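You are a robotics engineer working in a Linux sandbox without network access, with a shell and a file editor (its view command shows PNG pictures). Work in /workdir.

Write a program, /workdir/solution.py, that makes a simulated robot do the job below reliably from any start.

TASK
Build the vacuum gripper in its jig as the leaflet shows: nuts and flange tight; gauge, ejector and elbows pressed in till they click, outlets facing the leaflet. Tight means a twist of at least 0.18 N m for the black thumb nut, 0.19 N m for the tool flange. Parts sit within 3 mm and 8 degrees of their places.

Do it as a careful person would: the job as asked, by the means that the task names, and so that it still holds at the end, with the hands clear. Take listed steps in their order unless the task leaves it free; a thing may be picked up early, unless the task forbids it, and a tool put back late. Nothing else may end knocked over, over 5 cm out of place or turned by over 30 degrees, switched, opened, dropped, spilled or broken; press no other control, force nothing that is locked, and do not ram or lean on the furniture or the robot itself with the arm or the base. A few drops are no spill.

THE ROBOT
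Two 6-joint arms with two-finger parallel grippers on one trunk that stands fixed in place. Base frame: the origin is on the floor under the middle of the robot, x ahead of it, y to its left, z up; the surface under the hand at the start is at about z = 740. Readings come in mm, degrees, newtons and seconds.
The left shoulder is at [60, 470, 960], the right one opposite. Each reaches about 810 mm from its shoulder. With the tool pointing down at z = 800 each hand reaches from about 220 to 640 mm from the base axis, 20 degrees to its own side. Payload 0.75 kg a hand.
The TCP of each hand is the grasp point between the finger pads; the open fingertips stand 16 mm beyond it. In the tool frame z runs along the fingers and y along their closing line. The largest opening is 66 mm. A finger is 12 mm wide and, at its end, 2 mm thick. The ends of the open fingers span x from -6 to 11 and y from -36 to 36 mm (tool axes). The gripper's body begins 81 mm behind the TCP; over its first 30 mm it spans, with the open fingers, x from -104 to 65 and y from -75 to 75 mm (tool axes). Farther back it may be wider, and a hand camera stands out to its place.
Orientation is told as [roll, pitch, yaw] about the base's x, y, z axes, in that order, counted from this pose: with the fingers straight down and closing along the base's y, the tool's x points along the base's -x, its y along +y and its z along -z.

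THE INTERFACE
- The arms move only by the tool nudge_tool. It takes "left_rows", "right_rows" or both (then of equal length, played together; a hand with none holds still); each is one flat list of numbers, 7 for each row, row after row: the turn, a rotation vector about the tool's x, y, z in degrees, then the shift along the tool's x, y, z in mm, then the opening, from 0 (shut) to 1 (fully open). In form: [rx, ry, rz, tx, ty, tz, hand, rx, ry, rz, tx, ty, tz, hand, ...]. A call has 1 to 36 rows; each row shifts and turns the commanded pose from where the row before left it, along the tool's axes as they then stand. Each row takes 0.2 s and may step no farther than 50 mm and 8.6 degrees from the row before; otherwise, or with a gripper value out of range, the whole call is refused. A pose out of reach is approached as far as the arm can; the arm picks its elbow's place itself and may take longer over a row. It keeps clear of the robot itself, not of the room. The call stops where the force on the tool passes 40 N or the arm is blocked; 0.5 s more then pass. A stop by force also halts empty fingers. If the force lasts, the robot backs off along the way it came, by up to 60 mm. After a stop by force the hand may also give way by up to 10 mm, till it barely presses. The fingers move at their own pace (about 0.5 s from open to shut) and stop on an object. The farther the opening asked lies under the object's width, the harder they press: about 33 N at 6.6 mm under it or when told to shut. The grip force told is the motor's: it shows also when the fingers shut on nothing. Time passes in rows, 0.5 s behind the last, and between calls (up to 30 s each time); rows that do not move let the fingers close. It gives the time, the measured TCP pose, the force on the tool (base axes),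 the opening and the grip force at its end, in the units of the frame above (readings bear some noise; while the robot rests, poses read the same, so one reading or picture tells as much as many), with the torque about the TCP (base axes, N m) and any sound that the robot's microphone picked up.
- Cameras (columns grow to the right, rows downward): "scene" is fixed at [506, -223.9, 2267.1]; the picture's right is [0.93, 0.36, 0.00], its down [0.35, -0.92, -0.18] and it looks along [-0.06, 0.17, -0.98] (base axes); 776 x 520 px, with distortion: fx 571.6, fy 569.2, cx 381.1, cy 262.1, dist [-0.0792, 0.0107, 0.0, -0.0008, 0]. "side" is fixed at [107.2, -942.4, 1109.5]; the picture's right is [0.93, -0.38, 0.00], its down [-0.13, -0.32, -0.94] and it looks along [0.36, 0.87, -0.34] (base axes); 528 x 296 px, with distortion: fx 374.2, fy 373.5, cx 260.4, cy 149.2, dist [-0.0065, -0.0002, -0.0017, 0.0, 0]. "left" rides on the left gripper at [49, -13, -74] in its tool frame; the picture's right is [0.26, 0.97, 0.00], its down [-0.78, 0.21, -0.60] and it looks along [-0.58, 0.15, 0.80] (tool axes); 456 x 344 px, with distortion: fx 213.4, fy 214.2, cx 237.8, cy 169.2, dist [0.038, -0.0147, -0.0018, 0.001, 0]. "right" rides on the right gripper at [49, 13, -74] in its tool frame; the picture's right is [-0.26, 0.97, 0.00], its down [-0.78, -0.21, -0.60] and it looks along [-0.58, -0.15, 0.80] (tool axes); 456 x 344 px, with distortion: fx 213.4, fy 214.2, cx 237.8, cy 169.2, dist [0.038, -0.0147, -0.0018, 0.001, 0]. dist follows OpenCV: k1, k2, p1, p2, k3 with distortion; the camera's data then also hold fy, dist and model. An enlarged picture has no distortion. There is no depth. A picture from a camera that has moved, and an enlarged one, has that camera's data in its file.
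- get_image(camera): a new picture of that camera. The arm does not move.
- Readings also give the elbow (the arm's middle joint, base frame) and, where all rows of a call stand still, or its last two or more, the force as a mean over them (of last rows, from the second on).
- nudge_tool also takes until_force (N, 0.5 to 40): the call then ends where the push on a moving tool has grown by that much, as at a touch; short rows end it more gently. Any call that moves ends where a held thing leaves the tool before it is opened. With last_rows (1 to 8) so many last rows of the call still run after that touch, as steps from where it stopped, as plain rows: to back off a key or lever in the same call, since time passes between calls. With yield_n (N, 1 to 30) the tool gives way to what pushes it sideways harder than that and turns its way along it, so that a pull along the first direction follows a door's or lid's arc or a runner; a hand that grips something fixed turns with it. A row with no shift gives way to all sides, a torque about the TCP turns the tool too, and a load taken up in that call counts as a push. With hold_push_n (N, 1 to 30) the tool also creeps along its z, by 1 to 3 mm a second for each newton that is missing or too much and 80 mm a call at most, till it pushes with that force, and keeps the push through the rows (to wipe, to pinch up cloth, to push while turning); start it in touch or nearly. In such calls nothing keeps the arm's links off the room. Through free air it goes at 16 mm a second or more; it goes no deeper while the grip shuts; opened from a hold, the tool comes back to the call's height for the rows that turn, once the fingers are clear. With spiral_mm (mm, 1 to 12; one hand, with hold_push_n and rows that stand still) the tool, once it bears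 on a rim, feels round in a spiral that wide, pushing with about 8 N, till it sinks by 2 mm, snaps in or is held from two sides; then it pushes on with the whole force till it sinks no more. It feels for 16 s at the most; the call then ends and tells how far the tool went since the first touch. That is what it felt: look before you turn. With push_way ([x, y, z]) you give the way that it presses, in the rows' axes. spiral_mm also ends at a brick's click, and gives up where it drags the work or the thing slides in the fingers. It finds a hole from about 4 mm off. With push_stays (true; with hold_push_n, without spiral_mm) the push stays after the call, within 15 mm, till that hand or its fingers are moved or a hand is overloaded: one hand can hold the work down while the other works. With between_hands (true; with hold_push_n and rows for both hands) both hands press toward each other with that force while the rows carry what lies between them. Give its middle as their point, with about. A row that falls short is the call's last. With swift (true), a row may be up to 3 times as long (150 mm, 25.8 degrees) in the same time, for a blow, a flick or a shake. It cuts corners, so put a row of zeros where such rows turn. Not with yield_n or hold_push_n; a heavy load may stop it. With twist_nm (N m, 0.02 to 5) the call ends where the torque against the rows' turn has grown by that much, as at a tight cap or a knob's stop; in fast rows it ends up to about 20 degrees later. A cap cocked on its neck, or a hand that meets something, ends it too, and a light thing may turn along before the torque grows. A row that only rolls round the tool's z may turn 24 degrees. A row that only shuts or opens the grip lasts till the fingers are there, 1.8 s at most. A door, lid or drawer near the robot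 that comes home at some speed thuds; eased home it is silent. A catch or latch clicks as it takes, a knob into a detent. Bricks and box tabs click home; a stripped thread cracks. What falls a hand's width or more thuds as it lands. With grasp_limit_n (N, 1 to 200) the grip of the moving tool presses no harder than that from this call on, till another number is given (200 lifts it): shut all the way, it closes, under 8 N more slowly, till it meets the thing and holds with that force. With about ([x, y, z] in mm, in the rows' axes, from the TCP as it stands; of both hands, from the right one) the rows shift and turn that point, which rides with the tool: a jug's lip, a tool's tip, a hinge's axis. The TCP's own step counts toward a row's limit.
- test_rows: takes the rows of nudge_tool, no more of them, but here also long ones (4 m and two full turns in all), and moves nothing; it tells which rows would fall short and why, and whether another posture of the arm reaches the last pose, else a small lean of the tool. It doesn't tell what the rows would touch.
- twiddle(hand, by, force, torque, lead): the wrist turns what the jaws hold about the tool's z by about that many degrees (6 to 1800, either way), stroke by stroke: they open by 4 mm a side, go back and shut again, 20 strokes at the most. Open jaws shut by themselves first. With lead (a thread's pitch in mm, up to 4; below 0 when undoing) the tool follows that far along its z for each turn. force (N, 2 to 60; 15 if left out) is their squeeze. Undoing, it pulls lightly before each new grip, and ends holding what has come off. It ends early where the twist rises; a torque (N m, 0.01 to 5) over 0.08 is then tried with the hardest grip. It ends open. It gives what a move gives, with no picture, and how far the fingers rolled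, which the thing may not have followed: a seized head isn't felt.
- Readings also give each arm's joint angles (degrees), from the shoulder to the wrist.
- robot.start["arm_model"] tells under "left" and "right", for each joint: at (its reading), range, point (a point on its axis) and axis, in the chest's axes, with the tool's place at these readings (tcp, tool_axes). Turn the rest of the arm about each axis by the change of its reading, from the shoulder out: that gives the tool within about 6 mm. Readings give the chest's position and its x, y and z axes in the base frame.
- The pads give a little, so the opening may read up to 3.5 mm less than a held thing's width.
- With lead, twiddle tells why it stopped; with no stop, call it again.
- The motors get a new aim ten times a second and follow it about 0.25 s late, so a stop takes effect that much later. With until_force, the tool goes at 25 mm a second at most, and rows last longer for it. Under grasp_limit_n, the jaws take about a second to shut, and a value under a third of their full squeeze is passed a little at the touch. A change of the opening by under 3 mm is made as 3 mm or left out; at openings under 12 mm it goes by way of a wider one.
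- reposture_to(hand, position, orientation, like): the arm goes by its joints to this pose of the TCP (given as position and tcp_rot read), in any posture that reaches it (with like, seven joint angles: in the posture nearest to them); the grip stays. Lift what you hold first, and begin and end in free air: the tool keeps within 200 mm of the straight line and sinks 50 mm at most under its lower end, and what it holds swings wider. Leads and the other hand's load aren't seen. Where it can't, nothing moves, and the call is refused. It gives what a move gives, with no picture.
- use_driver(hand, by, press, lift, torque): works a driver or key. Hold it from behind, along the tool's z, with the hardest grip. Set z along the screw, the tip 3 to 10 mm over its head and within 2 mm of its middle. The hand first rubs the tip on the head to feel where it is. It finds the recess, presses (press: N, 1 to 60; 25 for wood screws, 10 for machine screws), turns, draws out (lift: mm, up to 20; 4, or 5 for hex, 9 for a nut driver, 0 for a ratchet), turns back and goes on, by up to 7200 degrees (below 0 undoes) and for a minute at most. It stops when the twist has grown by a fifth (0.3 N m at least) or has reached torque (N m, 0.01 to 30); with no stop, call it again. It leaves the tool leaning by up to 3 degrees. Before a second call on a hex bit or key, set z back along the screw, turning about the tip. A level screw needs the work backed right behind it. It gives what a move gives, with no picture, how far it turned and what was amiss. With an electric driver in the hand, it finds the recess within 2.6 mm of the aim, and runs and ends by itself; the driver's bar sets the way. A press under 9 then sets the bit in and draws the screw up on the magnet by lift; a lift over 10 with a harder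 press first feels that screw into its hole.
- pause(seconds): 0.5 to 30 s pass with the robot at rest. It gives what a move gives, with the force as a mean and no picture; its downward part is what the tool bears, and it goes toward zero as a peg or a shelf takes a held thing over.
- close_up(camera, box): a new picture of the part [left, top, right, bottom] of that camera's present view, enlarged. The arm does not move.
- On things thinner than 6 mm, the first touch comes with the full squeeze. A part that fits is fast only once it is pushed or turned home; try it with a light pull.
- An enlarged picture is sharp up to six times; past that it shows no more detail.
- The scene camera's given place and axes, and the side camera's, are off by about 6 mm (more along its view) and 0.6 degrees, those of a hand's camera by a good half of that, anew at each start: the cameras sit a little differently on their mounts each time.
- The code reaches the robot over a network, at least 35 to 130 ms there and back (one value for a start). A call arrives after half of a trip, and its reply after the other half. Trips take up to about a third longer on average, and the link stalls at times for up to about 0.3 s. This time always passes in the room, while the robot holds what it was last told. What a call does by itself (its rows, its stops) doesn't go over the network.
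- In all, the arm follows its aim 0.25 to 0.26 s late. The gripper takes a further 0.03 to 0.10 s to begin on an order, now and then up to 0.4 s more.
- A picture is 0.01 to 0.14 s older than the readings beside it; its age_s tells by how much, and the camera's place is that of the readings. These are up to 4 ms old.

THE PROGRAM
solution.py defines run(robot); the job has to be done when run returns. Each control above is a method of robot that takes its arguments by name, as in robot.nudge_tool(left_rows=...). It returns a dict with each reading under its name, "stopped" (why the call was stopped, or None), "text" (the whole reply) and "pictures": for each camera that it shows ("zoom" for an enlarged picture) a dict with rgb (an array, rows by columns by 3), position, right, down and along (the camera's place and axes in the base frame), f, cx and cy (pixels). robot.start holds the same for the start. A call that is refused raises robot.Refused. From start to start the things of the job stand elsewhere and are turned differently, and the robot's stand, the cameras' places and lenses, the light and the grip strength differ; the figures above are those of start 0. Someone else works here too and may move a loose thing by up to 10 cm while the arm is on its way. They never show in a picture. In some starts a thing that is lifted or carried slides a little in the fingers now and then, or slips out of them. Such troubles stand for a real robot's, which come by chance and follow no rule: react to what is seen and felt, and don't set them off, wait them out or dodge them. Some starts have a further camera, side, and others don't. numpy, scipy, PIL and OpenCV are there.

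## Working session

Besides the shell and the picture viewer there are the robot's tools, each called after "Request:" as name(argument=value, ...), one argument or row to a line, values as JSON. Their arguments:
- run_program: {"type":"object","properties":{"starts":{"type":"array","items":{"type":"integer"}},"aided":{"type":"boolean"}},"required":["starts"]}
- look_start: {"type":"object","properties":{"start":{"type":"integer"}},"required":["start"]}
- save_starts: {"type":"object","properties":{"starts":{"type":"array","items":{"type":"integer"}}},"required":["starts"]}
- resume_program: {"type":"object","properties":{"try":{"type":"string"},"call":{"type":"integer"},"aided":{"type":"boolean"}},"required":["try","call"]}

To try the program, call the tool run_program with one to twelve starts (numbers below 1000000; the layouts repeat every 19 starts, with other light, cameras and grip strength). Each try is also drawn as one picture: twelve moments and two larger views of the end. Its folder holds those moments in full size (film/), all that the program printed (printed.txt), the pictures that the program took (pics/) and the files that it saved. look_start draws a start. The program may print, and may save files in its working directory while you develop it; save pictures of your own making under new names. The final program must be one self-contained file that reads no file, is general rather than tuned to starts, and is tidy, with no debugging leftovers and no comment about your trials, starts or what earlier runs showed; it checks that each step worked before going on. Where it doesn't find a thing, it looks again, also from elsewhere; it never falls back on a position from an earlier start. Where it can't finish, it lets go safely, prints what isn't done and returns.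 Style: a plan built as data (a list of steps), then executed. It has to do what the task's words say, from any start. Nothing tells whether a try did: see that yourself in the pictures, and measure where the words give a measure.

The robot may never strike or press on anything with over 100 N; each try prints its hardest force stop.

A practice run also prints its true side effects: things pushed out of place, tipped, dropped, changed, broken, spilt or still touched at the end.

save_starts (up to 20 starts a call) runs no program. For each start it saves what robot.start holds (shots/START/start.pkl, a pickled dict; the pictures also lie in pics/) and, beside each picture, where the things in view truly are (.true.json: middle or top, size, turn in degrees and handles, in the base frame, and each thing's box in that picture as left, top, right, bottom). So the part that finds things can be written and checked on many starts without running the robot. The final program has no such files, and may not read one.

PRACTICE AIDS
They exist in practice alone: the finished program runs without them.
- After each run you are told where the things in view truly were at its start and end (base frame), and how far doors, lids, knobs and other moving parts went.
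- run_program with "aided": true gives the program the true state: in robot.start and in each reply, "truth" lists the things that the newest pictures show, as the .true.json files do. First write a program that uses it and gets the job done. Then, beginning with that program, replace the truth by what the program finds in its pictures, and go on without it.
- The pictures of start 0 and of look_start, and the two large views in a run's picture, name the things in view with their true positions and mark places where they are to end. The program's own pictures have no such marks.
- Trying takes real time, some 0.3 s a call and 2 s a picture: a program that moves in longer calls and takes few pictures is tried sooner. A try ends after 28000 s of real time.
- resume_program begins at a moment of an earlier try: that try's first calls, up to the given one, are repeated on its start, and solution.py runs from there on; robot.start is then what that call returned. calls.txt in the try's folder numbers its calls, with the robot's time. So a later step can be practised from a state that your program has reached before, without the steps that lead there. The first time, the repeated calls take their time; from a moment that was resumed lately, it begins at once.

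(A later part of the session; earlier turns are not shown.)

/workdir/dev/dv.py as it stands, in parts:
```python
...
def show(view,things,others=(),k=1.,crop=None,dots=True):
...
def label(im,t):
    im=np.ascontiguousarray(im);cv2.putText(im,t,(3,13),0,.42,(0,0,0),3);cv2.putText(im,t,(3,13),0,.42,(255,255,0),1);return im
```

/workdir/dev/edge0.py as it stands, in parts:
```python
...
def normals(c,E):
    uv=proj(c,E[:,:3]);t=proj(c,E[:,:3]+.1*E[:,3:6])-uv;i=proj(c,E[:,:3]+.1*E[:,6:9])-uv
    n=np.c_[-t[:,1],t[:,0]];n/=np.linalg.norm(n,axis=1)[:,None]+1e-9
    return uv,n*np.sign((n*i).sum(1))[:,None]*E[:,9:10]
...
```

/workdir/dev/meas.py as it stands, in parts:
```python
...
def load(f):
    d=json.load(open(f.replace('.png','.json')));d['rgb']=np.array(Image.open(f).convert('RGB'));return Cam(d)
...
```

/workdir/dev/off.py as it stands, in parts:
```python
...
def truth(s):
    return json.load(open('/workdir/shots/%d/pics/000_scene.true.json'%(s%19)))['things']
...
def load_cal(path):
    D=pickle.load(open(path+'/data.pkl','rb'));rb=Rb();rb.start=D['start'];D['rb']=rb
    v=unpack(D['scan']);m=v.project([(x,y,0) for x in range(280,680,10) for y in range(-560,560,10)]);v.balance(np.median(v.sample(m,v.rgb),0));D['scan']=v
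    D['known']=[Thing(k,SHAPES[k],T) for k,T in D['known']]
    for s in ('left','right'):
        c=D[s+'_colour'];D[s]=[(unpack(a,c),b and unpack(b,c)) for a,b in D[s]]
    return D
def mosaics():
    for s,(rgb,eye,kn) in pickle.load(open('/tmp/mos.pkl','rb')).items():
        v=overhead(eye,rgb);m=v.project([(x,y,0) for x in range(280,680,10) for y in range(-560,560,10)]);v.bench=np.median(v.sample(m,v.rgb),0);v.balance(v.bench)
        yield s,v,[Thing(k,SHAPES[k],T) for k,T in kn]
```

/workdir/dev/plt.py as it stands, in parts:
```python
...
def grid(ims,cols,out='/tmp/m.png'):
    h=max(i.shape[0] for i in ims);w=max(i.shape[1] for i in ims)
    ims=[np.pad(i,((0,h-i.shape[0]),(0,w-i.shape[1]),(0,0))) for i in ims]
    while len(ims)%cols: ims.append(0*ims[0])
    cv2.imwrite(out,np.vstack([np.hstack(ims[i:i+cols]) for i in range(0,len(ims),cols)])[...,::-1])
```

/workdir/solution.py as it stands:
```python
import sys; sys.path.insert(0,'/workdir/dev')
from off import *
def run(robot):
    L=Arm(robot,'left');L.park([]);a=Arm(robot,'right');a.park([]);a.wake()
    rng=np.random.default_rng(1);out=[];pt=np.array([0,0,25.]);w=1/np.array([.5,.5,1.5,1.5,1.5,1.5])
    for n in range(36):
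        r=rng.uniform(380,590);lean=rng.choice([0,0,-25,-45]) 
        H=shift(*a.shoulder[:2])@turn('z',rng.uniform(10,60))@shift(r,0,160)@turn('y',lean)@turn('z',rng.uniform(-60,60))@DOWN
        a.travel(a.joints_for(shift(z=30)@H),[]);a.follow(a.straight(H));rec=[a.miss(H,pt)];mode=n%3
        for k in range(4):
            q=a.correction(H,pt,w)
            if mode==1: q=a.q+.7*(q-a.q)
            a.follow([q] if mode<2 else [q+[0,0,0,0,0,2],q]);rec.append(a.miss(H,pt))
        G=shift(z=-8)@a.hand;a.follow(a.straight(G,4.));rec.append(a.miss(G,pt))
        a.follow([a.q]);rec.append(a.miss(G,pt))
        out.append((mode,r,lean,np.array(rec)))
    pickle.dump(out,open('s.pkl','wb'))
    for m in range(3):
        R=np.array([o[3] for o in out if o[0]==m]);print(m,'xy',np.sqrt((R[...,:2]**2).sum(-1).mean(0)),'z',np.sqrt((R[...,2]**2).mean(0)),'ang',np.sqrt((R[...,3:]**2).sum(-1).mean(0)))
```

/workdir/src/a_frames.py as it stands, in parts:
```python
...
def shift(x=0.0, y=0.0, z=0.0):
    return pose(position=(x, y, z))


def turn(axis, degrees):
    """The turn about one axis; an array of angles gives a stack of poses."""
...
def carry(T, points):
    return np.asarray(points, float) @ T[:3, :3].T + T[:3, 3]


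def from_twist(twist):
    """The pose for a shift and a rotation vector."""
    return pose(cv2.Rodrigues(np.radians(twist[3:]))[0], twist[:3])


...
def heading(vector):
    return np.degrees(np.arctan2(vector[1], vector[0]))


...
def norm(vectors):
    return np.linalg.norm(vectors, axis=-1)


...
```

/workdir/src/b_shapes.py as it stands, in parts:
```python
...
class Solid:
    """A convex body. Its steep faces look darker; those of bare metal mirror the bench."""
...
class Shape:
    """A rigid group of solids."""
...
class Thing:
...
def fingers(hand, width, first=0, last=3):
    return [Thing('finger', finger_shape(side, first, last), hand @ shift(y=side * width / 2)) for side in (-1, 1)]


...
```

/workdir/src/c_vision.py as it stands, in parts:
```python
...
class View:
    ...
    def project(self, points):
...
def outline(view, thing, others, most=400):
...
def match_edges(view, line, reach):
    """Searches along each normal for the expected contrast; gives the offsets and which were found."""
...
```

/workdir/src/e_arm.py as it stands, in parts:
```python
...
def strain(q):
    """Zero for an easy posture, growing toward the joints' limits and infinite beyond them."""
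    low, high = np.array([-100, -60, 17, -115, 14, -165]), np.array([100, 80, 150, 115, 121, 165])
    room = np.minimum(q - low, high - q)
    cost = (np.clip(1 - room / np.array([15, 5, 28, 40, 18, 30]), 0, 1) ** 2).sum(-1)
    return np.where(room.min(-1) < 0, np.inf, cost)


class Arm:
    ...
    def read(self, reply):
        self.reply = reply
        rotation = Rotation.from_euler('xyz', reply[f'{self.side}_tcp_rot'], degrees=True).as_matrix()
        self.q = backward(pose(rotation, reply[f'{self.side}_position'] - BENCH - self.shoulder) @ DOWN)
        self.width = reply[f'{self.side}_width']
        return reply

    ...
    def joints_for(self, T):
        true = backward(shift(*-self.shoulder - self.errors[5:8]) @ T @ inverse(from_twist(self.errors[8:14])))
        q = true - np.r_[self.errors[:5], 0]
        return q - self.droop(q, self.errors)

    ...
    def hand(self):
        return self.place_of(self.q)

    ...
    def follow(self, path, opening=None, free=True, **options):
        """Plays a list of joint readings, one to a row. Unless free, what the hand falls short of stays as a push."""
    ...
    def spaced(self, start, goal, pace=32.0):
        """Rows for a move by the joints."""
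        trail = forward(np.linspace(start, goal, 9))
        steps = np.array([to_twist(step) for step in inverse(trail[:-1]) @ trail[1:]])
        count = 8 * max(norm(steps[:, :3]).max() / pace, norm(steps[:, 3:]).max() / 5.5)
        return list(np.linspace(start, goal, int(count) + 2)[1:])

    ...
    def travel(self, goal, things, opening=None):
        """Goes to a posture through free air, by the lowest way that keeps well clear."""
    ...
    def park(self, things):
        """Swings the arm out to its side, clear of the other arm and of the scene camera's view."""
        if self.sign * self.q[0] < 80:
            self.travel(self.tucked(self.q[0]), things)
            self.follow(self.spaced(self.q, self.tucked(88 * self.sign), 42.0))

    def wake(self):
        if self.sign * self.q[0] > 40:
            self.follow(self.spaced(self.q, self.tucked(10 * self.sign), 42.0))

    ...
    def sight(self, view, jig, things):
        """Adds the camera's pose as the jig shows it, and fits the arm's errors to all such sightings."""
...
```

Request:
run_program(
  starts=[0],
)

```text
start 0: the program crashed; ended at 52 s after 25 calls; force stops 0; side effects: none; picture: runs/014_start0/film.png
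truly, at the start (base frame, mm): suction plunger middle [691.0, 283.0, 788.0], turned -151.0 degrees; blue spring middle [530.0, 293.0, 756.0], turned -170.0 degrees; suction plunger middle [437.0, 322.0, 788.0], turned 93.0 degrees; blue spring middle [430.0, 544.0, 756.0], turned 105.0 degrees; suction plunger middle [317.0, 191.0, 788.0], turned 164.0 degrees; blue spring middle [313.0, 358.0, 756.0], turned 104.0 degrees; suction plunger middle [258.0, 477.0, 788.0], turned -143.0 degrees; blue spring middle [539.0, 496.0, 756.0], turned -169.0 degrees; vacuum bar middle [542.0, 51.0, 750.0], turned -87.0 degrees; black thumb nut middle [603.0, -385.0, 747.0], turned -18.0 degrees; black thumb nut middle [546.0, -385.0, 747.0], turned -170.0 degrees; black thumb nut middle [238.0, -98.0, 747.0], turned -14.0 degrees; black thumb nut middle [329.0, -146.0, 747.0], turned 163.0 degrees; tool flange middle [323.0, 95.0, 766.0], turned 61.0 degrees; vacuum gauge middle [261.0, -397.0, 763.0], turned 18.0 degrees; vacuum ejector middle [485.0, -184.0, 750.0], turned -41.0 degrees
truly, at the end (base frame, mm): suction plunger middle [691.0, 283.0, 788.0], turned -151.0 degrees; blue spring middle [530.0, 293.0, 756.0], turned -170.0 degrees; suction plunger middle [437.0, 322.0, 788.0], turned 93.0 degrees; blue spring middle [430.0, 544.0, 756.0], turned 105.0 degrees; suction plunger middle [317.0, 191.0, 788.0], turned 164.0 degrees; blue spring middle [313.0, 358.0, 756.0], turned 104.0 degrees; suction plunger middle [258.0, 477.0, 788.0], turned -143.0 degrees; blue spring middle [539.0, 496.0, 756.0], turned -169.0 degrees; vacuum bar middle [542.0, 51.0, 750.0], turned -87.0 degrees; black thumb nut middle [603.0, -385.0, 747.0], turned -18.0 degrees; black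 thumb nut middle [546.0, -385.0, 747.0], turned -170.0 degrees; black thumb nut middle [238.0, -98.0, 747.0], turned -14.0 degrees; black thumb nut middle [329.0, -146.0, 747.0], turned 163.0 degrees; tool flange middle [323.0, 95.0, 766.0], turned 61.0 degrees; vacuum gauge middle [261.0, -397.0, 763.0], turned 18.0 degrees; vacuum ejector middle [485.0, -184.0, 750.0], turned -41.0 degrees
Traceback (most recent call last):
  File "solution.py", line 13, in run
    a.follow([q] if mode<2 else [q+[0,0,0,0,0,2],q]);rec.append(a.miss(H,pt))
    ~~~~~~~~^^^^^^^^^^^^^^^^^^^^^^^^^^^^^^^^^^^^^^^^
  File "/workdir/src/e_arm.py", line 99, in follow
    self.read(self.robot.nudge_tool(**{f'{self.side}_rows': self.rows_for(commands, self.opening)}, **options))
              ~~~~~~~~~~~~~~~~~~~~~^^^^^^^^^^^^^^^^^^^^^^^^^^^^^^^^^^^^^^^^^^^^^^^^^^^^^^^^^^^^^^^^^^^^^^^^^^^
Refused: row 1 steps farther than a row can; nothing moved
```

```bash
cd /workdir; python3 - <<'E'
s=open('solution.py').read()
s=s.replace("""        r=rng.uniform(380,590);lean=rng.choice([0,0,-25,-45]) 
        H=shift(*a.shoulder[:2])@turn('z',rng.uniform(10,60))@shift(r,0,160)@turn('y',lean)@turn('z',rng.uniform(-60,60))@DOWN
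""","""        while 1:
            r=rng.uniform(380,680);lean=rng.choice([0,0,-25,-45]) 
            H=shift(*a.shoulder[:2])@turn('z',rng.uniform(10,60))@shift(r,0,160)@turn('y',lean)@turn('z',rng.uniform(-60,60))@DOWN
            if strain(a.joints_for(H))<.7 and strain(a.joints_for(shift(z=30)@H))<.9 and H[0,3]<560: break
""").replace("a.follow([q] if","a.follow(a.spaced(a.q,q,12.) if")
open('solution.py','w').write(s)
E
```

```text
(no output)
```

Request:
run_program(
  starts=[0],
)

```text
start 0: the program ran to its end; ended at 358 s after 293 calls; force stops 0; side effects: none; picture: runs/015_start0/film.png
truly, at the start (base frame, mm): suction plunger middle [691.0, 283.0, 788.0], turned -151.0 degrees; blue spring middle [530.0, 293.0, 756.0], turned -170.0 degrees; suction plunger middle [437.0, 322.0, 788.0], turned 93.0 degrees; blue spring middle [430.0, 544.0, 756.0], turned 105.0 degrees; suction plunger middle [317.0, 191.0, 788.0], turned 164.0 degrees; blue spring middle [313.0, 358.0, 756.0], turned 104.0 degrees; suction plunger middle [258.0, 477.0, 788.0], turned -143.0 degrees; blue spring middle [539.0, 496.0, 756.0], turned -169.0 degrees; vacuum bar middle [542.0, 51.0, 750.0], turned -87.0 degrees; black thumb nut middle [603.0, -385.0, 747.0], turned -18.0 degrees; black thumb nut middle [546.0, -385.0, 747.0], turned -170.0 degrees; black thumb nut middle [238.0, -98.0, 747.0], turned -14.0 degrees; black thumb nut middle [329.0, -146.0, 747.0], turned 163.0 degrees; tool flange middle [323.0, 95.0, 766.0], turned 61.0 degrees; vacuum gauge middle [261.0, -397.0, 763.0], turned 18.0 degrees; vacuum ejector middle [485.0, -184.0, 750.0], turned -41.0 degrees
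truly, at the end (base frame, mm): suction plunger middle [691.0, 283.0, 788.0], turned -151.0 degrees; blue spring middle [530.0, 293.0, 756.0], turned -170.0 degrees; suction plunger middle [437.0, 322.0, 788.0], turned 93.0 degrees; blue spring middle [430.0, 544.0, 756.0], turned 105.0 degrees; suction plunger middle [317.0, 191.0, 788.0], turned 164.0 degrees; blue spring middle [313.0, 358.0, 756.0], turned 104.0 degrees; suction plunger middle [258.0, 477.0, 788.0], turned -143.0 degrees; blue spring middle [539.0, 496.0, 756.0], turned -169.0 degrees; vacuum bar middle [542.0, 51.0, 750.0], turned -87.0 degrees; black thumb nut middle [603.0, -385.0, 747.0], turned -18.0 degrees; black thumb nut middle [546.0, -385.0, 747.0], turned -170.0 degrees; black thumb nut middle [238.0, -98.0, 747.0], turned -14.0 degrees; black thumb nut middle [329.0, -146.0, 747.0], turned 163.0 degrees; tool flange middle [323.0, 95.0, 766.0], turned 61.0 degrees; vacuum gauge middle [261.0, -397.0, 763.0], turned 18.0 degrees; vacuum ejector middle [485.0, -184.0, 750.0], turned -41.0 degrees
0 xy [2.27 0.96 1.2  1.02 1.61 1.22 1.19] z [2.73 1.37 1.17 1.   1.28 1.51 1.33] ang [0.42 0.39 0.49 0.53 0.58 0.36 0.35]
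1 xy [2.56 1.71 1.66 1.23 0.83 1.99 1.93] z [3.56 1.65 2.57 1.71 1.29 2.6  2.48] ang [0.5  0.39 0.63 0.6  0.51 0.51 0.49]
2 xy [2.92 1.39 1.71 1.25 0.91 1.76 1.7 ] z [3.32 2.52 1.56 1.12 0.67 2.59 2.35] ang [0.46 0.54 0.57 0.43 0.48 0.49 0.49]
```

```bash
cd /workdir; cat > /tmp/a.py <<'E'
import sys; sys.path.insert(0,'/workdir/dev')
from off import *
out=pickle.load(open('/workdir/runs/015_start0/s.pkl','rb'))
for m,r,l,R in out: print(m,'%d'%r,l,'xy',norm(R[:,:2]).round(1),'z',R[:,2].round(1))
E
python3 /tmp/a.py
```

```text
0 502 -25 xy [4.1 0.8 1.9 1.3 0.7 0.1 0.5] z [-6.3  1.1  0.8  0.2 -1.  -0.8 -0.2]
1 541 -25 xy [5.2 3.7 0.9 1.3 0.1 1.1 1.2] z [-5.  -1.   1.6  1.9  1.4  1.3  1.6]
2 470 0 xy [2.7 1.4 0.4 0.6 0.8 0.8 0.7] z [-3.9  2.9  0.6  0.3 -0.  -1.2 -1. ]
0 441 0 xy [3.3 0.2 1.6 0.8 1.8 1.1 0.9] z [ 0.3  1.8 -1.1  0.3  1.6 -0.5 -0.4]
1 464 0 xy [3.6 1.4 1.7 0.3 0.2 2.3 2. ] z [-4.6 -0.   1.7 -0.3 -1.4 -1.  -0.5]
2 428 0 xy [0.7 0.6 1.2 1.2 1.2 2.4 2.3] z [-0.4  1.1 -1.   0.8  0.9 -3.3 -3.1]
0 398 0 xy [0.9 1.2 1.2 0.8 1.2 1.3 1.4] z [ 1.7  1.4 -0.7 -1.  -0.4  0.4  0.6]
1 533 0 xy [1.8 0.7 0.8 0.8 0.4 2.1 2. ] z [-2.   0.3  1.3  1.   1.2 -2.2 -1.7]
2 636 -25 xy [4.  2.1 2.4 1.  1.  1.7 1.4] z [-4.8  4.2  2.   0.2 -0.3 -5.  -4.8]
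0 425 0 xy [0.7 0.9 1.1 1.3 0.6 2.5 2.4] z [-0.5  0.7  1.   0.9  0.5 -1.3 -1.1]
1 655 -45 xy [2.1 0.3 1.  1.6 1.  2.4 2.5] z [-6.5 -2.8  2.8  2.7  2.6 -5.8 -5.6]
2 492 0 xy [3.5 1.  0.4 0.8 1.7 0.4 0.4] z [-5.   1.8 -0.2 -1.7  0.1 -0.4 -0.1]
0 433 -25 xy [0.5 0.9 0.5 1.4 1.5 1.8 1.9] z [-1.1  2.9 -0.3 -1.6  0.4  1.7  1.9]
1 506 0 xy [2.1 1.5 0.4 0.5 0.6 1.3 1.2] z [-4.9 -0.5  0.8  1.2  1.2 -1.8 -1.4]
2 494 0 xy [4.3 1.7 0.4 1.3 0.1 0.9 1.4] z [-1.7  0.4  1.6  0.7  0.8 -0.   1.5]
0 640 -25 xy [2.6 1.1 1.2 0.7 1.1 0.9 0.9] z [-3.1  0.6  1.   0.6  0.7 -2.4 -2.2]
1 452 -25 xy [1.7 1.4 3.7 2.4 0.9 3.2 3.1] z [ 1.4  2.6  4.5  2.8 -0.5  0.1  0.3]
2 516 0 xy [2.2 1.2 1.1 2.4 0.4 0.6 0.6] z [-3.8  3.2 -0.9  1.2  0.7 -3.2 -3. ]
0 489 -25 xy [1.5 0.3 0.3 0.3 0.1 0.2 0.3] z [-1.1  1.3 -1.2 -0.4  0.6  0.2  0.4]
1 412 0 xy [1.4 0.3 0.5 0.4 0.8 2.2 2.1] z [-1.1  2.2  0.6 -1.5 -0.5 -0.7 -0.5]
2 473 0 xy [2.4 0.6 1.  1.3 0.7 1.6 1.6] z [-2.4  1.9  1.  -0.4 -0.7 -2.9 -2.6]
0 655 -45 xy [3.8 0.6 1.3 1.2 3.  1.6 1.1] z [-3.9  2.1  2.5 -1.5 -3.4 -3.  -2.4]
1 403 0 xy [1.3 1.2 0.5 0.6 0.7 0.5 0.6] z [ 1.   0.2 -1.1 -0.   0.1 -0.1  0.1]
2 531 0 xy [3.4 1.9 0.9 1.3 0.5 0.9 0.6] z [-5.4  3.3  2.4  1.2 -1.  -3.4 -1.9]
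0 500 -25 xy [0.3 1.5 1.8 0.9 2.4 1.3 1.4] z [-0.1  0.9  1.9  0.6 -0.1  0.7  1.2]
1 449 -25 xy [2.1 1.4 0.5 0.5 0.7 0.6 0.5] z [ 0.5  1.   0.5 -0.5 -0.5  0.1  0.7]
2 472 -25 xy [2.3 0.5 0.8 1.6 1.5 1.1 1. ] z [-3.5  1.5 -1.9  1.9 -0.2 -0.5 -0.2]
0 440 0 xy [2.1 0.3 0.9 1.  1.9 0.5 0.8] z [-3.4  0.1  0.6  0.8  0.9 -1.5 -0.5]
1 531 0 xy [1.5 0.5 2.5 0.2 1.4 2.6 2.6] z [-2.4 -0.2  3.5  2.7  0.4 -3.3 -2.9]
2 465 0 xy [1.7 2.4 2.4 1.1 0.7 3.5 3.4] z [-0.6  2.7  2.2 -1.8 -0.1 -1.9 -1.7]
0 442 0 xy [0.9 0.5 0.5 1.3 1.7 0.2 0.3] z [-0.   0.3  0.5  1.4  1.6 -0.9 -0.7]
1 561 0 xy [3.6 3.  2.5 2.2 0.6 2.2 2.2] z [-4.9  2.3 -5.  -1.9 -1.3  5.   5. ]
2 548 0 xy [3.4 0.4 1.1 0.3 0.1 1.5 1.5] z [-1.8 -0.5  0.4  0.5  0.5  0.5  0.7]
0 561 0 xy [2.  1.7 0.9 0.5 1.  0.3 0.3] z [ 2.7  0.1 -0.1 -1.2 -0.1 -1.8 -1.7]
1 436 0 xy [0.9 1.1 0.8 1.2 1.4 1.1 1. ] z [ 1.1  2.4  2.1  0.8 -1.9  0.5  0.9]
2 423 -25 xy [2.2 0.8 4.  0.7 0.1 2.6 2.5] z [ 0.8  3.3  2.3 -0.9  1.2 -3.  -2.8]
```

```bash
cd /workdir; cat > solution.py <<'E'
import sys; sys.path.insert(0,'/workdir/dev')
from off import *
def run(robot):
    L=Arm(robot,'left');L.park([]);a=Arm(robot,'right');a.park([]);a.wake()
    H=shift(*a.shoulder[:2])@turn('z',25)@shift(500,0,150)@DOWN
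    a.travel(a.joints_for(H),[]);f=open('out.txt','w')
    def series(name,rows,n=10):
        P=[]
        for k in range(n):
            r=a.read(robot.nudge_tool(right_rows=[float(v) for row in rows for v in (*row,1)]));P.append(np.r_[carry(inverse(H),a.hand[:3,3]),r['right_joint angles']])
        P=np.array(P);print(name,file=f)
        for k in range(3): print('  ',P[:,k],file=f)
        print('   joint sd',P[1:,3:].std(0),file=f)
    Z=lambda z,x=0,y=0:(0,0,0,x,y,z)
    series('zero',[Z(0)],5)
    series('updown30',[Z(-30),Z(0),Z(15),Z(15)])
    series('updown slow',[Z(-30),Z(0),Z(15)]+[Z(3)]*5)
    series('updown slower',[Z(-30),Z(0),Z(15)]+[Z(1)]*15)
    series('updown x+.3',[Z(-30,.3),Z(0),Z(15)]+[Z(3)]*5,14)
    series('updown y+.3',[Z(-30,0,.3),Z(0),Z(15)]+[Z(3)]*5,14)
    series('diag y+.3',[Z(-30,0,-7.7),Z(0),Z(15,0,8)]+[Z(3)]*5,14)
    series('step z .5',[Z(.5)],14)
    series('step z 2',[Z(2)],14)
E
```

```text
(no output)
```

Request:
run_program(
  starts=[0],
)

```text
start 0: the program ran to its end; ended at 218 s after 111 calls; force stops 0; side effects: none; picture: runs/016_start0/film.png
truly, at the start (base frame, mm): suction plunger middle [691.0, 283.0, 788.0], turned -151.0 degrees; blue spring middle [530.0, 293.0, 756.0], turned -170.0 degrees; suction plunger middle [437.0, 322.0, 788.0], turned 93.0 degrees; blue spring middle [430.0, 544.0, 756.0], turned 105.0 degrees; suction plunger middle [317.0, 191.0, 788.0], turned 164.0 degrees; blue spring middle [313.0, 358.0, 756.0], turned 104.0 degrees; suction plunger middle [258.0, 477.0, 788.0], turned -143.0 degrees; blue spring middle [539.0, 496.0, 756.0], turned -169.0 degrees; vacuum bar middle [542.0, 51.0, 750.0], turned -87.0 degrees; black thumb nut middle [603.0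, -385.0, 747.0], turned -18.0 degrees; black thumb nut middle [546.0, -385.0, 747.0], turned -170.0 degrees; black thumb nut middle [238.0, -98.0, 747.0], turned -14.0 degrees; black thumb nut middle [329.0, -146.0, 747.0], turned 163.0 degrees; tool flange middle [323.0, 95.0, 766.0], turned 61.0 degrees; vacuum gauge middle [261.0, -397.0, 763.0], turned 18.0 degrees; vacuum ejector middle [485.0, -184.0, 750.0], turned -41.0 degrees
truly, at the end (base frame, mm): suction plunger middle [691.0, 283.0, 788.0], turned -151.0 degrees; blue spring middle [530.0, 293.0, 756.0], turned -170.0 degrees; suction plunger middle [437.0, 322.0, 788.0], turned 93.0 degrees; blue spring middle [430.0, 544.0, 756.0], turned 105.0 degrees; suction plunger middle [317.0, 191.0, 788.0], turned 164.0 degrees; blue spring middle [313.0, 358.0, 756.0], turned 104.0 degrees; suction plunger middle [258.0, 477.0, 788.0], turned -143.0 degrees; blue spring middle [539.0, 496.0, 756.0], turned -169.0 degrees; vacuum bar middle [542.0, 51.0, 750.0], turned -87.0 degrees; black thumb nut middle [603.0, -385.0, 747.0], turned -18.0 degrees; black thumb nut middle [546.0, -385.0, 747.0], turned -170.0 degrees; black thumb nut middle [238.0, -98.0, 747.0], turned -14.0 degrees; black thumb nut middle [329.0, -146.0, 747.0], turned 163.0 degrees; tool flange middle [323.0, 95.0, 766.0], turned 61.0 degrees; vacuum gauge middle [261.0, -397.0, 763.0], turned 18.0 degrees; vacuum ejector middle [485.0, -184.0, 750.0], turned -41.0 degrees
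```

```bash
cd /workdir; cat runs/016_start0/out.txt
```

```text
zero
   [2.73 2.64 2.51 2.38 2.25]
   [-0.06 -0.1  -0.05 -0.    0.04]
   [10.2 10.1 10.1 10.  10. ]
   joint sd [0.   0.04 0.   0.04 0.04 0.   0.  ]
updown30
   [-1.7   1.04  1.64  1.41  1.29  0.31  1.93  0.13  0.45  0.05]
   [-0.25  0.03  0.64  0.65  1.14  1.35  1.44  1.27  1.3   1.45]
   [3.  3.4 5.9 4.7 6.5 5.4 7.8 4.5 4.8 6. ]
   joint sd [0.04 0.12 0.   0.21 0.   0.17 0.04]
updown slow
   [ 1.25  1.47  0.73 -0.48  1.3   1.8   1.04  0.68  0.9   1.13]
   [1.23 1.23 1.87 1.64 1.59 1.71 1.69 1.52 1.51 1.73]
   [6.6 6.4 5.1 4.6 5.4 5.2 4.2 5.4 5.4 6.2]
   joint sd [0.03 0.1  0.   0.2  0.   0.12 0.03]
updown slower
   [ 0.59  1.53  1.76  0.55  1.76  2.66  1.18  0.86 -0.21  0.51]
   [1.7  1.81 1.8  1.79 1.8  2.   1.86 1.83 1.99 1.88]
   [6.3 6.2 6.  5.7 7.2 5.8 5.4 5.9 4.8 6.1]
   joint sd [0.   0.13 0.   0.24 0.   0.08 0.  ]
updown x+.3
   [0.91 1.49 1.09 1.85 1.4  2.69 2.97 2.2  3.77 4.84 4.22 5.15 4.53 5.34]
   [1.96 1.9  1.82 1.84 1.86 1.69 1.81 1.79 1.75 1.81 1.74 1.62 1.77 1.93]
   [5.4 6.3 6.  6.4 6.3 8.3 6.4 6.1 5.7 7.1 6.4 6.  5.2 5.4]
   joint sd [0.   0.32 0.   0.52 0.   0.23 0.  ]
updown y+.3
   [6.1  5.56 5.02 4.13 5.23 4.06 5.41 5.55 4.29 4.83 4.8  5.29 5.38 5.74]
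   [1.95 1.7  1.67 1.92 2.87 2.77 2.95 2.91 2.99 3.02 3.33 3.45 3.49 3.44]
   [6.8 5.3 5.3 4.6 6.9 5.4 4.6 5.4 5.1 5.7 4.7 5.6 5.3 4.7]
   joint sd [0.07 0.13 0.   0.22 0.   0.12 0.07]
diag y+.3
   [4.89 4.81 5.58 5.4  5.57 3.82 4.5  4.62 5.47 4.87 5.63 4.93 3.99 4.73]
   [5.25 5.43 5.9  5.82 5.46 5.19 7.05 6.78 6.62 7.67 7.69 8.25 8.36 9.15]
   [5.7 5.4 5.3 4.4 5.5 5.6 6.  5.9 5.4 4.7 5.9 6.  6.1 5.9]
   joint sd [0.15 0.15 0.   0.2  0.   0.08 0.11]
step z .5
   [4.82 4.96 4.92 4.56 5.14 5.37 5.01 5.82 6.   5.87 5.91 6.13 6.   5.56]
   [9.19 9.36 9.46 9.51 9.45 9.44 9.5  9.65 9.74 9.79 9.7  9.69 9.74 9.97]
   [ 6.2  7.6  7.8  8.   8.9  9.2  9.4 10.8 11.  11.2 11.5 13.6 13.7 14.4]
   joint sd [0.   0.14 0.   0.27 0.   0.33 0.  ]
step z 2
   [5.11 4.84 4.34 4.92 5.24 6.22 5.5  5.33 4.88 5.33 6.27 6.94 5.92 5.69]
   [9.76 9.86 9.74 9.68 9.72 9.73 9.62 9.76 9.77 9.76 9.87 9.85 9.92 9.93]
   [16.  17.3 18.  20.  23.2 24.7 26.6 28.7 29.9 32.3 35.1 38.1 39.4 39.9]
   joint sd [0.   0.5  0.   0.69 0.   1.19 0.  ]
```

```bash
cd /workdir
cat > /tmp/a.py <<'E'
import sys; sys.path.insert(0,'/workdir/dev')
from off import *
ims=[]
for s in (0,21):
  D=load_cal('/workdir/runs/010_start%d'%s)
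  for side in ('left','right'):
    a=Arm(D['rb'],side);seen=set()
    for v,z in D[side]:
        if z is None or round(z.width) in seen: continue
        seen.add(round(z.width));z.T=shift(400,0,300)@DOWN@a.mount
        ims.append(label(show(z,fingers(shift(400,0,300)@DOWN,z.width)),'%s %s %.1f f%.0f'%(s,side,z.width,z.focal[0])))
grid(ims[:6],3)
E
python3 /tmp/a.py
```

```text
(no output)
```

View /tmp/m.png

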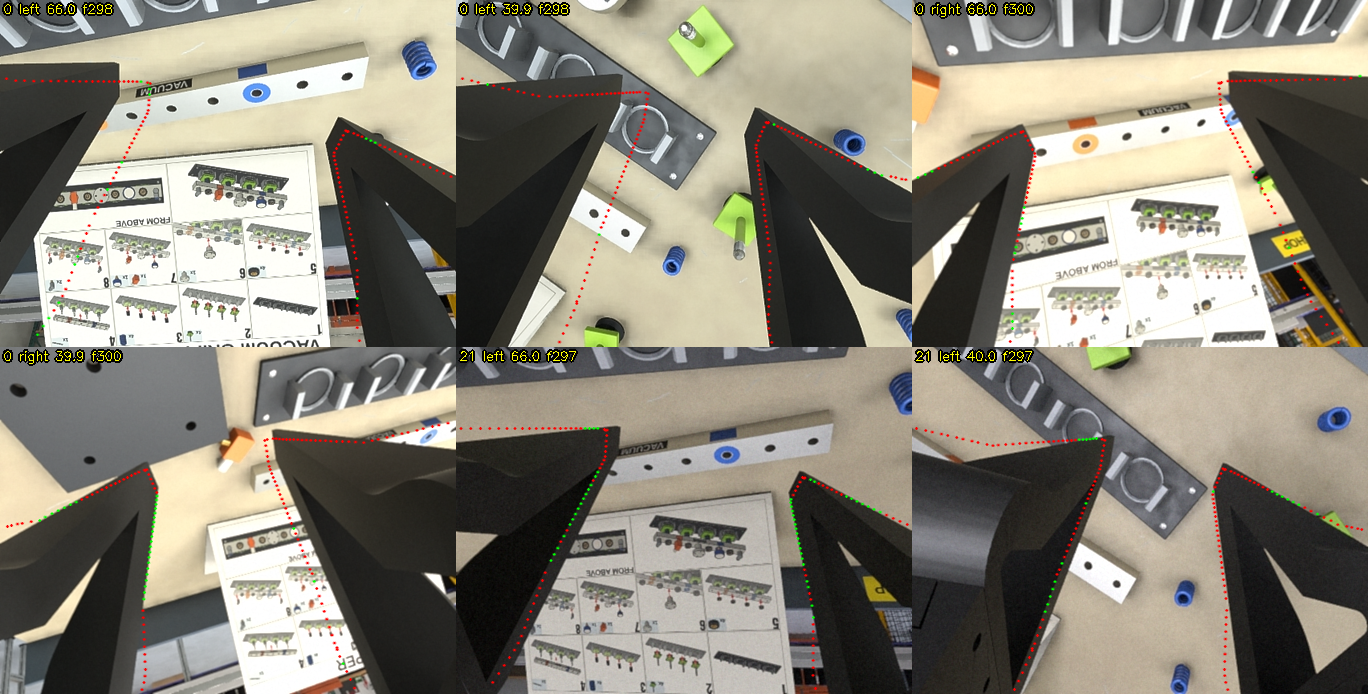

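```bash
cd /workdir; cat > /tmp/a.py <<'E'
import sys; sys.path.insert(0,'/workdir/dev')
from off import *
H=shift(400,0,300)@DOWN
def fshape(side,p):
    x0,x1,t,a0,a1,si,so=p;L=30.
    return Shape(Solid([(x,side*y,16) for x in (x0,x1) for y in (0,t)]+[(x,side*y,16-L) for x in (x0-a0*L,x1+a1*L) for y in (si*L,t+so*L)],BLACK))
sets=[]
for s in (0,21,43):
  D=load_cal('/workdir/runs/010_start%d'%s)
  for side in ('left','right'):
    a=Arm(D['rb'],side);jig=D['known'][0]
    for v,z in D[side]: a.sight(v,jig,D['known'][1:])
    sets.append(dict(name='%d %s'%(s,side),mount=a.mount,err=a.errors,views=[z for v,z in D[side] if z is not None],tw=np.r_[a.errors[8:11],0,0,0]))
    print(s,side,a.errors[8:14],len(sets[-1]['views']))
pickle.dump(sets,open('/tmp/fing.pkl','wb'))
ims=[]
for S in sets:
    z=S['views'][0];z.T=H@shift(*S['tw'][:3])@S['mount'];ims.append(label(show(z,fingers(H,z.width)),S['name']))
grid(ims,3)
E
python3 /tmp/a.py
```

```text
0 left [-5.8   6.52  6.11 -0.8  -0.04  0.8 ] 4
0 right [-3.14 -1.75  2.96  0.47  0.05  0.78] 4
21 left [ 2.83 -2.15 -9.24  0.    0.05  1.  ] 4
21 right [-0.11  2.   -0.16 -0.09 -0.25  1.09] 4
43 left [ 4.79  5.02 -0.36 -0.1   0.19  1.96] 4
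43 right [ 6.39  3.2  -2.08  0.11  0.13  1.97] 4
```

View /tmp/m.png

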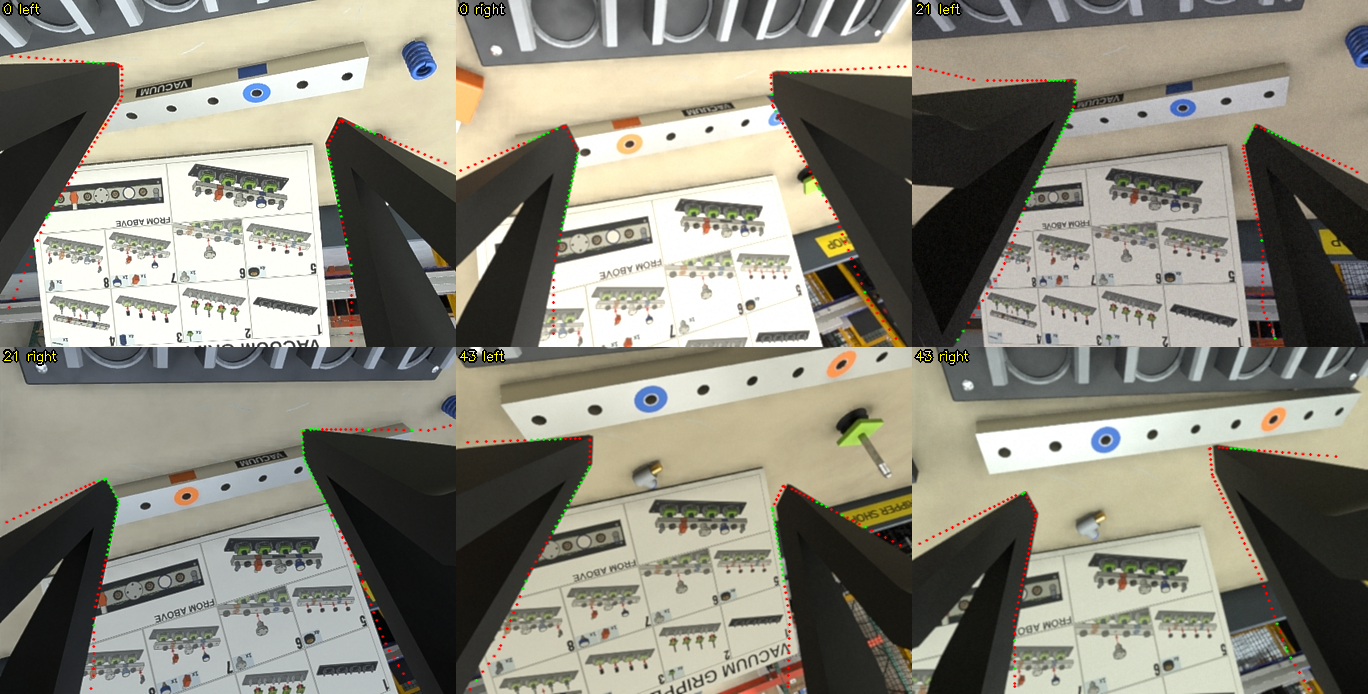

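```bash
cd /workdir; cat > /tmp/a.py <<'E'
import sys; sys.path.insert(0,'/workdir/dev')
from off import *
from scipy.spatial import cKDTree
H=shift(400,0,300)@DOWN;L=26.
def corners(side,p):
    x0,x1,t,a0,a1,si,so,zt,y0=p
    return np.array([(x,side*(y+y0),zt) for x in (x0,x1) for y in (0,t)]+[(x,side*(y+y0),zt-L) for x in (x0-a0*L,x1+a1*L) for y in (si*L,t+so*L)])
sets=pickle.load(open('/tmp/fing.pkl','rb'))
p=np.array([-2.5,7.5,2,.3,.28,.085,.42,16,0]);tw=np.array([S['tw'] for S in sets]);tw0=tw.copy();p0=p.copy()
cam=lambda i,t:H@shift(*t[:3])@sets[i]['mount']@from_twist(np.r_[0,0,0,t[3:]])
for it,reach in enumerate((8,6,4,3,2,2)):
    data=[]
    for i,S in enumerate(sets):
        for z in S['views']:
            z.T=cam(i,tw[i])
            for side in (-1,1):
                C=corners(side,p);th=Thing('f',Shape(Solid(C,BLACK)),H@shift(y=side*z.width/2));l=outline(z,th,[],300);off,ok=match_edges(z,l,reach)
                ok&=l.points[:,2]>p[7]-L+.5
                P=l.points[ok];E=th.shape.edge_ends;tr=cKDTree(C);i0=tr.query(E[:,0])[1];i1=tr.query(E[:,1])[1]
                w=E[:,1]-E[:,0];t=np.clip(((P[:,None]-E[:,0])*w).sum(-1)/(w*w).sum(-1),0,1);j=norm(P[:,None]-E[:,0]-t[...,None]*w).argmin(1);tt=t[np.arange(len(P)),j][:,None]
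                data.append((i,z,side,i0[j],i1[j],tt,l.normals[ok],((l.pixels*l.normals).sum(1)+off)[ok]))
    def res(x):
        p=x[:9];T=x[9:].reshape(-1,6);o=[]
        for i,z,side,a,b,tt,n,aim in data:
            z.T=cam(i,T[i]);C=corners(side,p);o.append((z.project(carry(H@shift(y=side*z.width/2),C[a]*(1-tt)+C[b]*tt))*n).sum(1)-aim)
        return np.r_[np.concatenate(o)*.5,((T-tw0)/[.8,.8,.8,.35,.35,.35]).ravel(),(p-p0)/5]
    r=least_squares(res,np.r_[p,tw.ravel()],loss='soft_l1',f_scale=.4,max_nfev=8);p=r.x[:9];tw=r.x[9:].reshape(-1,6)
    print(np.round(p,3).tolist(),np.median(abs(r.fun))*2)
print(tw-tw0)
ims=[]
for i,S in enumerate(sets):
    z=S['views'][-1];z.T=cam(i,tw[i]);ims.append(label(show(z,[Thing('f',Shape(Solid(corners(s,p),BLACK)),H@shift(y=s*z.width/2)) for s in (-1,1)],crop=(carry(H,[0,0,10]),42,456)),S['name']))
grid(ims,3)
E
python3 /tmp/a.py
```

```text
[-2.5, 7.623, 2.029, 0.377, 0.211, 0.115, 0.493, 16.053, 0.059] 0.81765265487455
[-1.92, 8.128, 1.457, 0.347, 0.197, 0.094, 0.445, 15.911, 0.011] 0.11603422843833755
[-1.951, 8.099, 1.441, 0.346, 0.196, 0.094, 0.453, 15.968, 0.026] 0.11757950879194823
[-1.929, 8.117, 1.436, 0.346, 0.196, 0.094, 0.453, 15.933, 0.021] 0.11604902450119425
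[-1.933, 8.108, 1.452, 0.345, 0.196, 0.094, 0.453, 15.937, 0.025] 0.11190464575643944
[-1.936, 8.106, 1.449, 0.345, 0.196, 0.094, 0.452, 15.944, 0.027] 0.11228388208071749
[[ 0.2  -0.15 -0.46 -0.23  0.39  0.46]
 [ 0.14 -0.1  -0.41 -0.14 -0.17 -0.14]
 [-0.33 -0.16  0.06  0.05 -0.06  0.1 ]
 [ 0.67 -0.06  0.3  -0.12 -0.03  0.38]
 [-1.22 -1.29  0.02  0.2   0.26 -0.21]
 [-0.08 -0.83  0.29  0.03 -0.17  0.36]]
```

View /tmp/m.png

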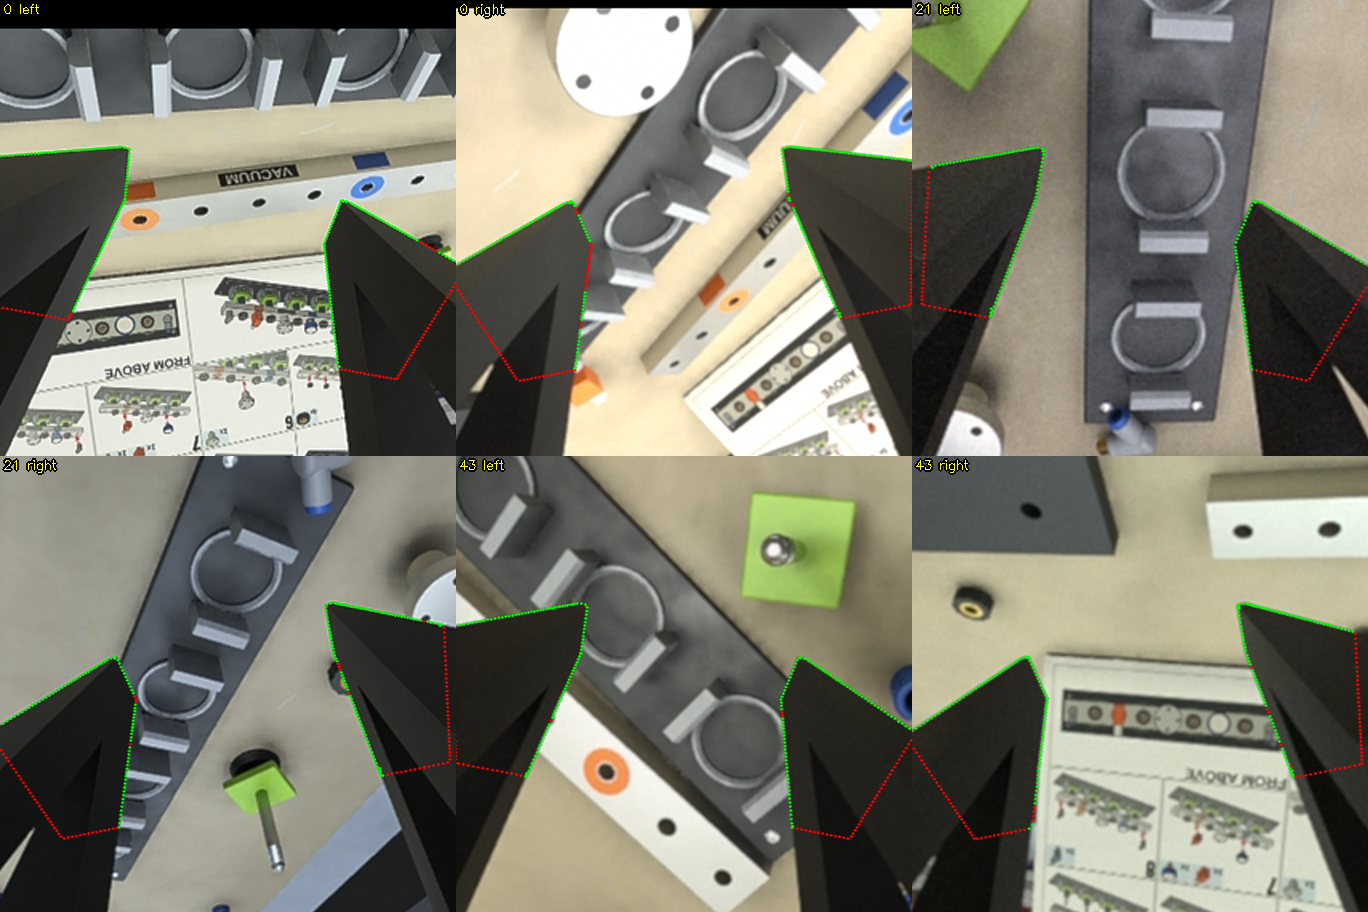

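```bash
cd /workdir
cat > /tmp/a.py <<'E'
import sys; sys.path.insert(0,'/workdir/dev')
from off import *
for s,v,kn in mosaics():
    t=[t for t in truth(s) if t['name']=='vacuum bar'][0];j=kn[0].T[:3,3];h=kn[1].T
    p=[t[k] for k in t if k in('middle','position','at','top')][0] if 0 else None
    b=kn[2].T
    r=lambda p:(int(norm(p[:2]-[60,470])),int(norm(p[:2]-[60,-470])))
    print(s%19,'jig',j[:2].round(),r(j),'%.0f'%heading(kn[0].T[:,0]),'bar',b[:2,3].round(),r(b[:3,3]),'yaw %.0f'%heading(b[:,0]),'holder',h[:2,3].round(),'%.0f'%heading(h[:,0]))
print(t)
E
python3 /tmp/a.py
```

```text
0 jig [435.  54.] (560, 644) 1 bar [558.  56.] (647, 724) yaw 4 holder [ 414. -294.] 9
1 jig [433. -59.] (647, 555) 0 bar [539.  -1.] (672, 670) yaw 1 holder [ 460. -404.] 0
2 jig [434.  53.] (560, 642) -0 bar [580.  65.] (658, 746) yaw 9 holder [ 458. -293.] -0
3 jig [423.  90.] (525, 666) 1 bar [577.  88.] (642, 760) yaw 9 holder [ 447. -259.] 4
4 jig [416.  45.] (554, 625) 0 bar [554.  45.] (651, 713) yaw -4 holder [ 436. -299.] -0
5 jig [370. 152.] (444, 694) -0 bar [440. 158.] (491, 734) yaw -177 holder [ 395. -191.] -0
6 jig [489.   5.] (632, 640) -0 bar [606.  61.] (682, 761) yaw -0 holder [ 514. -341.] -0
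7 jig [432.  50.] (560, 639) -0 bar [591.  43.] (680, 738) yaw -2 holder [ 454. -297.] -0
8 jig [430. 120.] (509, 696) 0 bar [274.  96.] (430, 604) yaw -180 holder [ 463. -262.] 1
9 jig [480.  48.] (595, 666) 0 bar [577.  23.] (683, 714) yaw -5 holder [ 505. -297.] -0
10 jig [374.  -7.] (571, 559) -0 bar [497.  17.] (629, 654) yaw -15 holder [ 398. -351.] -0
11 jig [459.  -2.] (617, 615) 0 bar [ 635. -141.] (838, 662) yaw -177 holder [ 426. -349.] 0
12 jig [422.  42.] (560, 626) -1 bar [509.  79.] (595, 709) yaw 2 holder [ 444. -304.] -1
13 jig [522.   8.] (653, 664) -0 bar [630. 103.] (678, 808) yaw -2 holder [ 547. -335.] -0
14 jig [426.  49.] (558, 634) -1 bar [547.  24.] (660, 693) yaw 14 holder [ 448. -299.] -1
15 jig [480.  96.] (562, 704) -1 bar [637.  90.] (690, 803) yaw 3 holder [ 501. -249.] -1
16 jig [414.  46.] (552, 625) 0 bar [566. 205.] (570, 843) yaw 176 holder [ 440. -302.] 0
17 jig [372. -57.] (612, 517) -0 bar [526. -90.] (728, 601) yaw 7 holder [ 395. -402.] -0
18 jig [422. -44.] (628, 559) 0 bar [547.   6.] (673, 680) yaw 2 holder [ 450. -393.] 1
{'name': 'vacuum bar', 'centre': [546.0, -1.0, 750.0], 'size': [390.0, 40.0, 20.0], 'yaw': -88.0, 'tilt': 0, 'foot_top_z': [740.0, 760.0], 'box': [272, 195, 408, 304]}
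```

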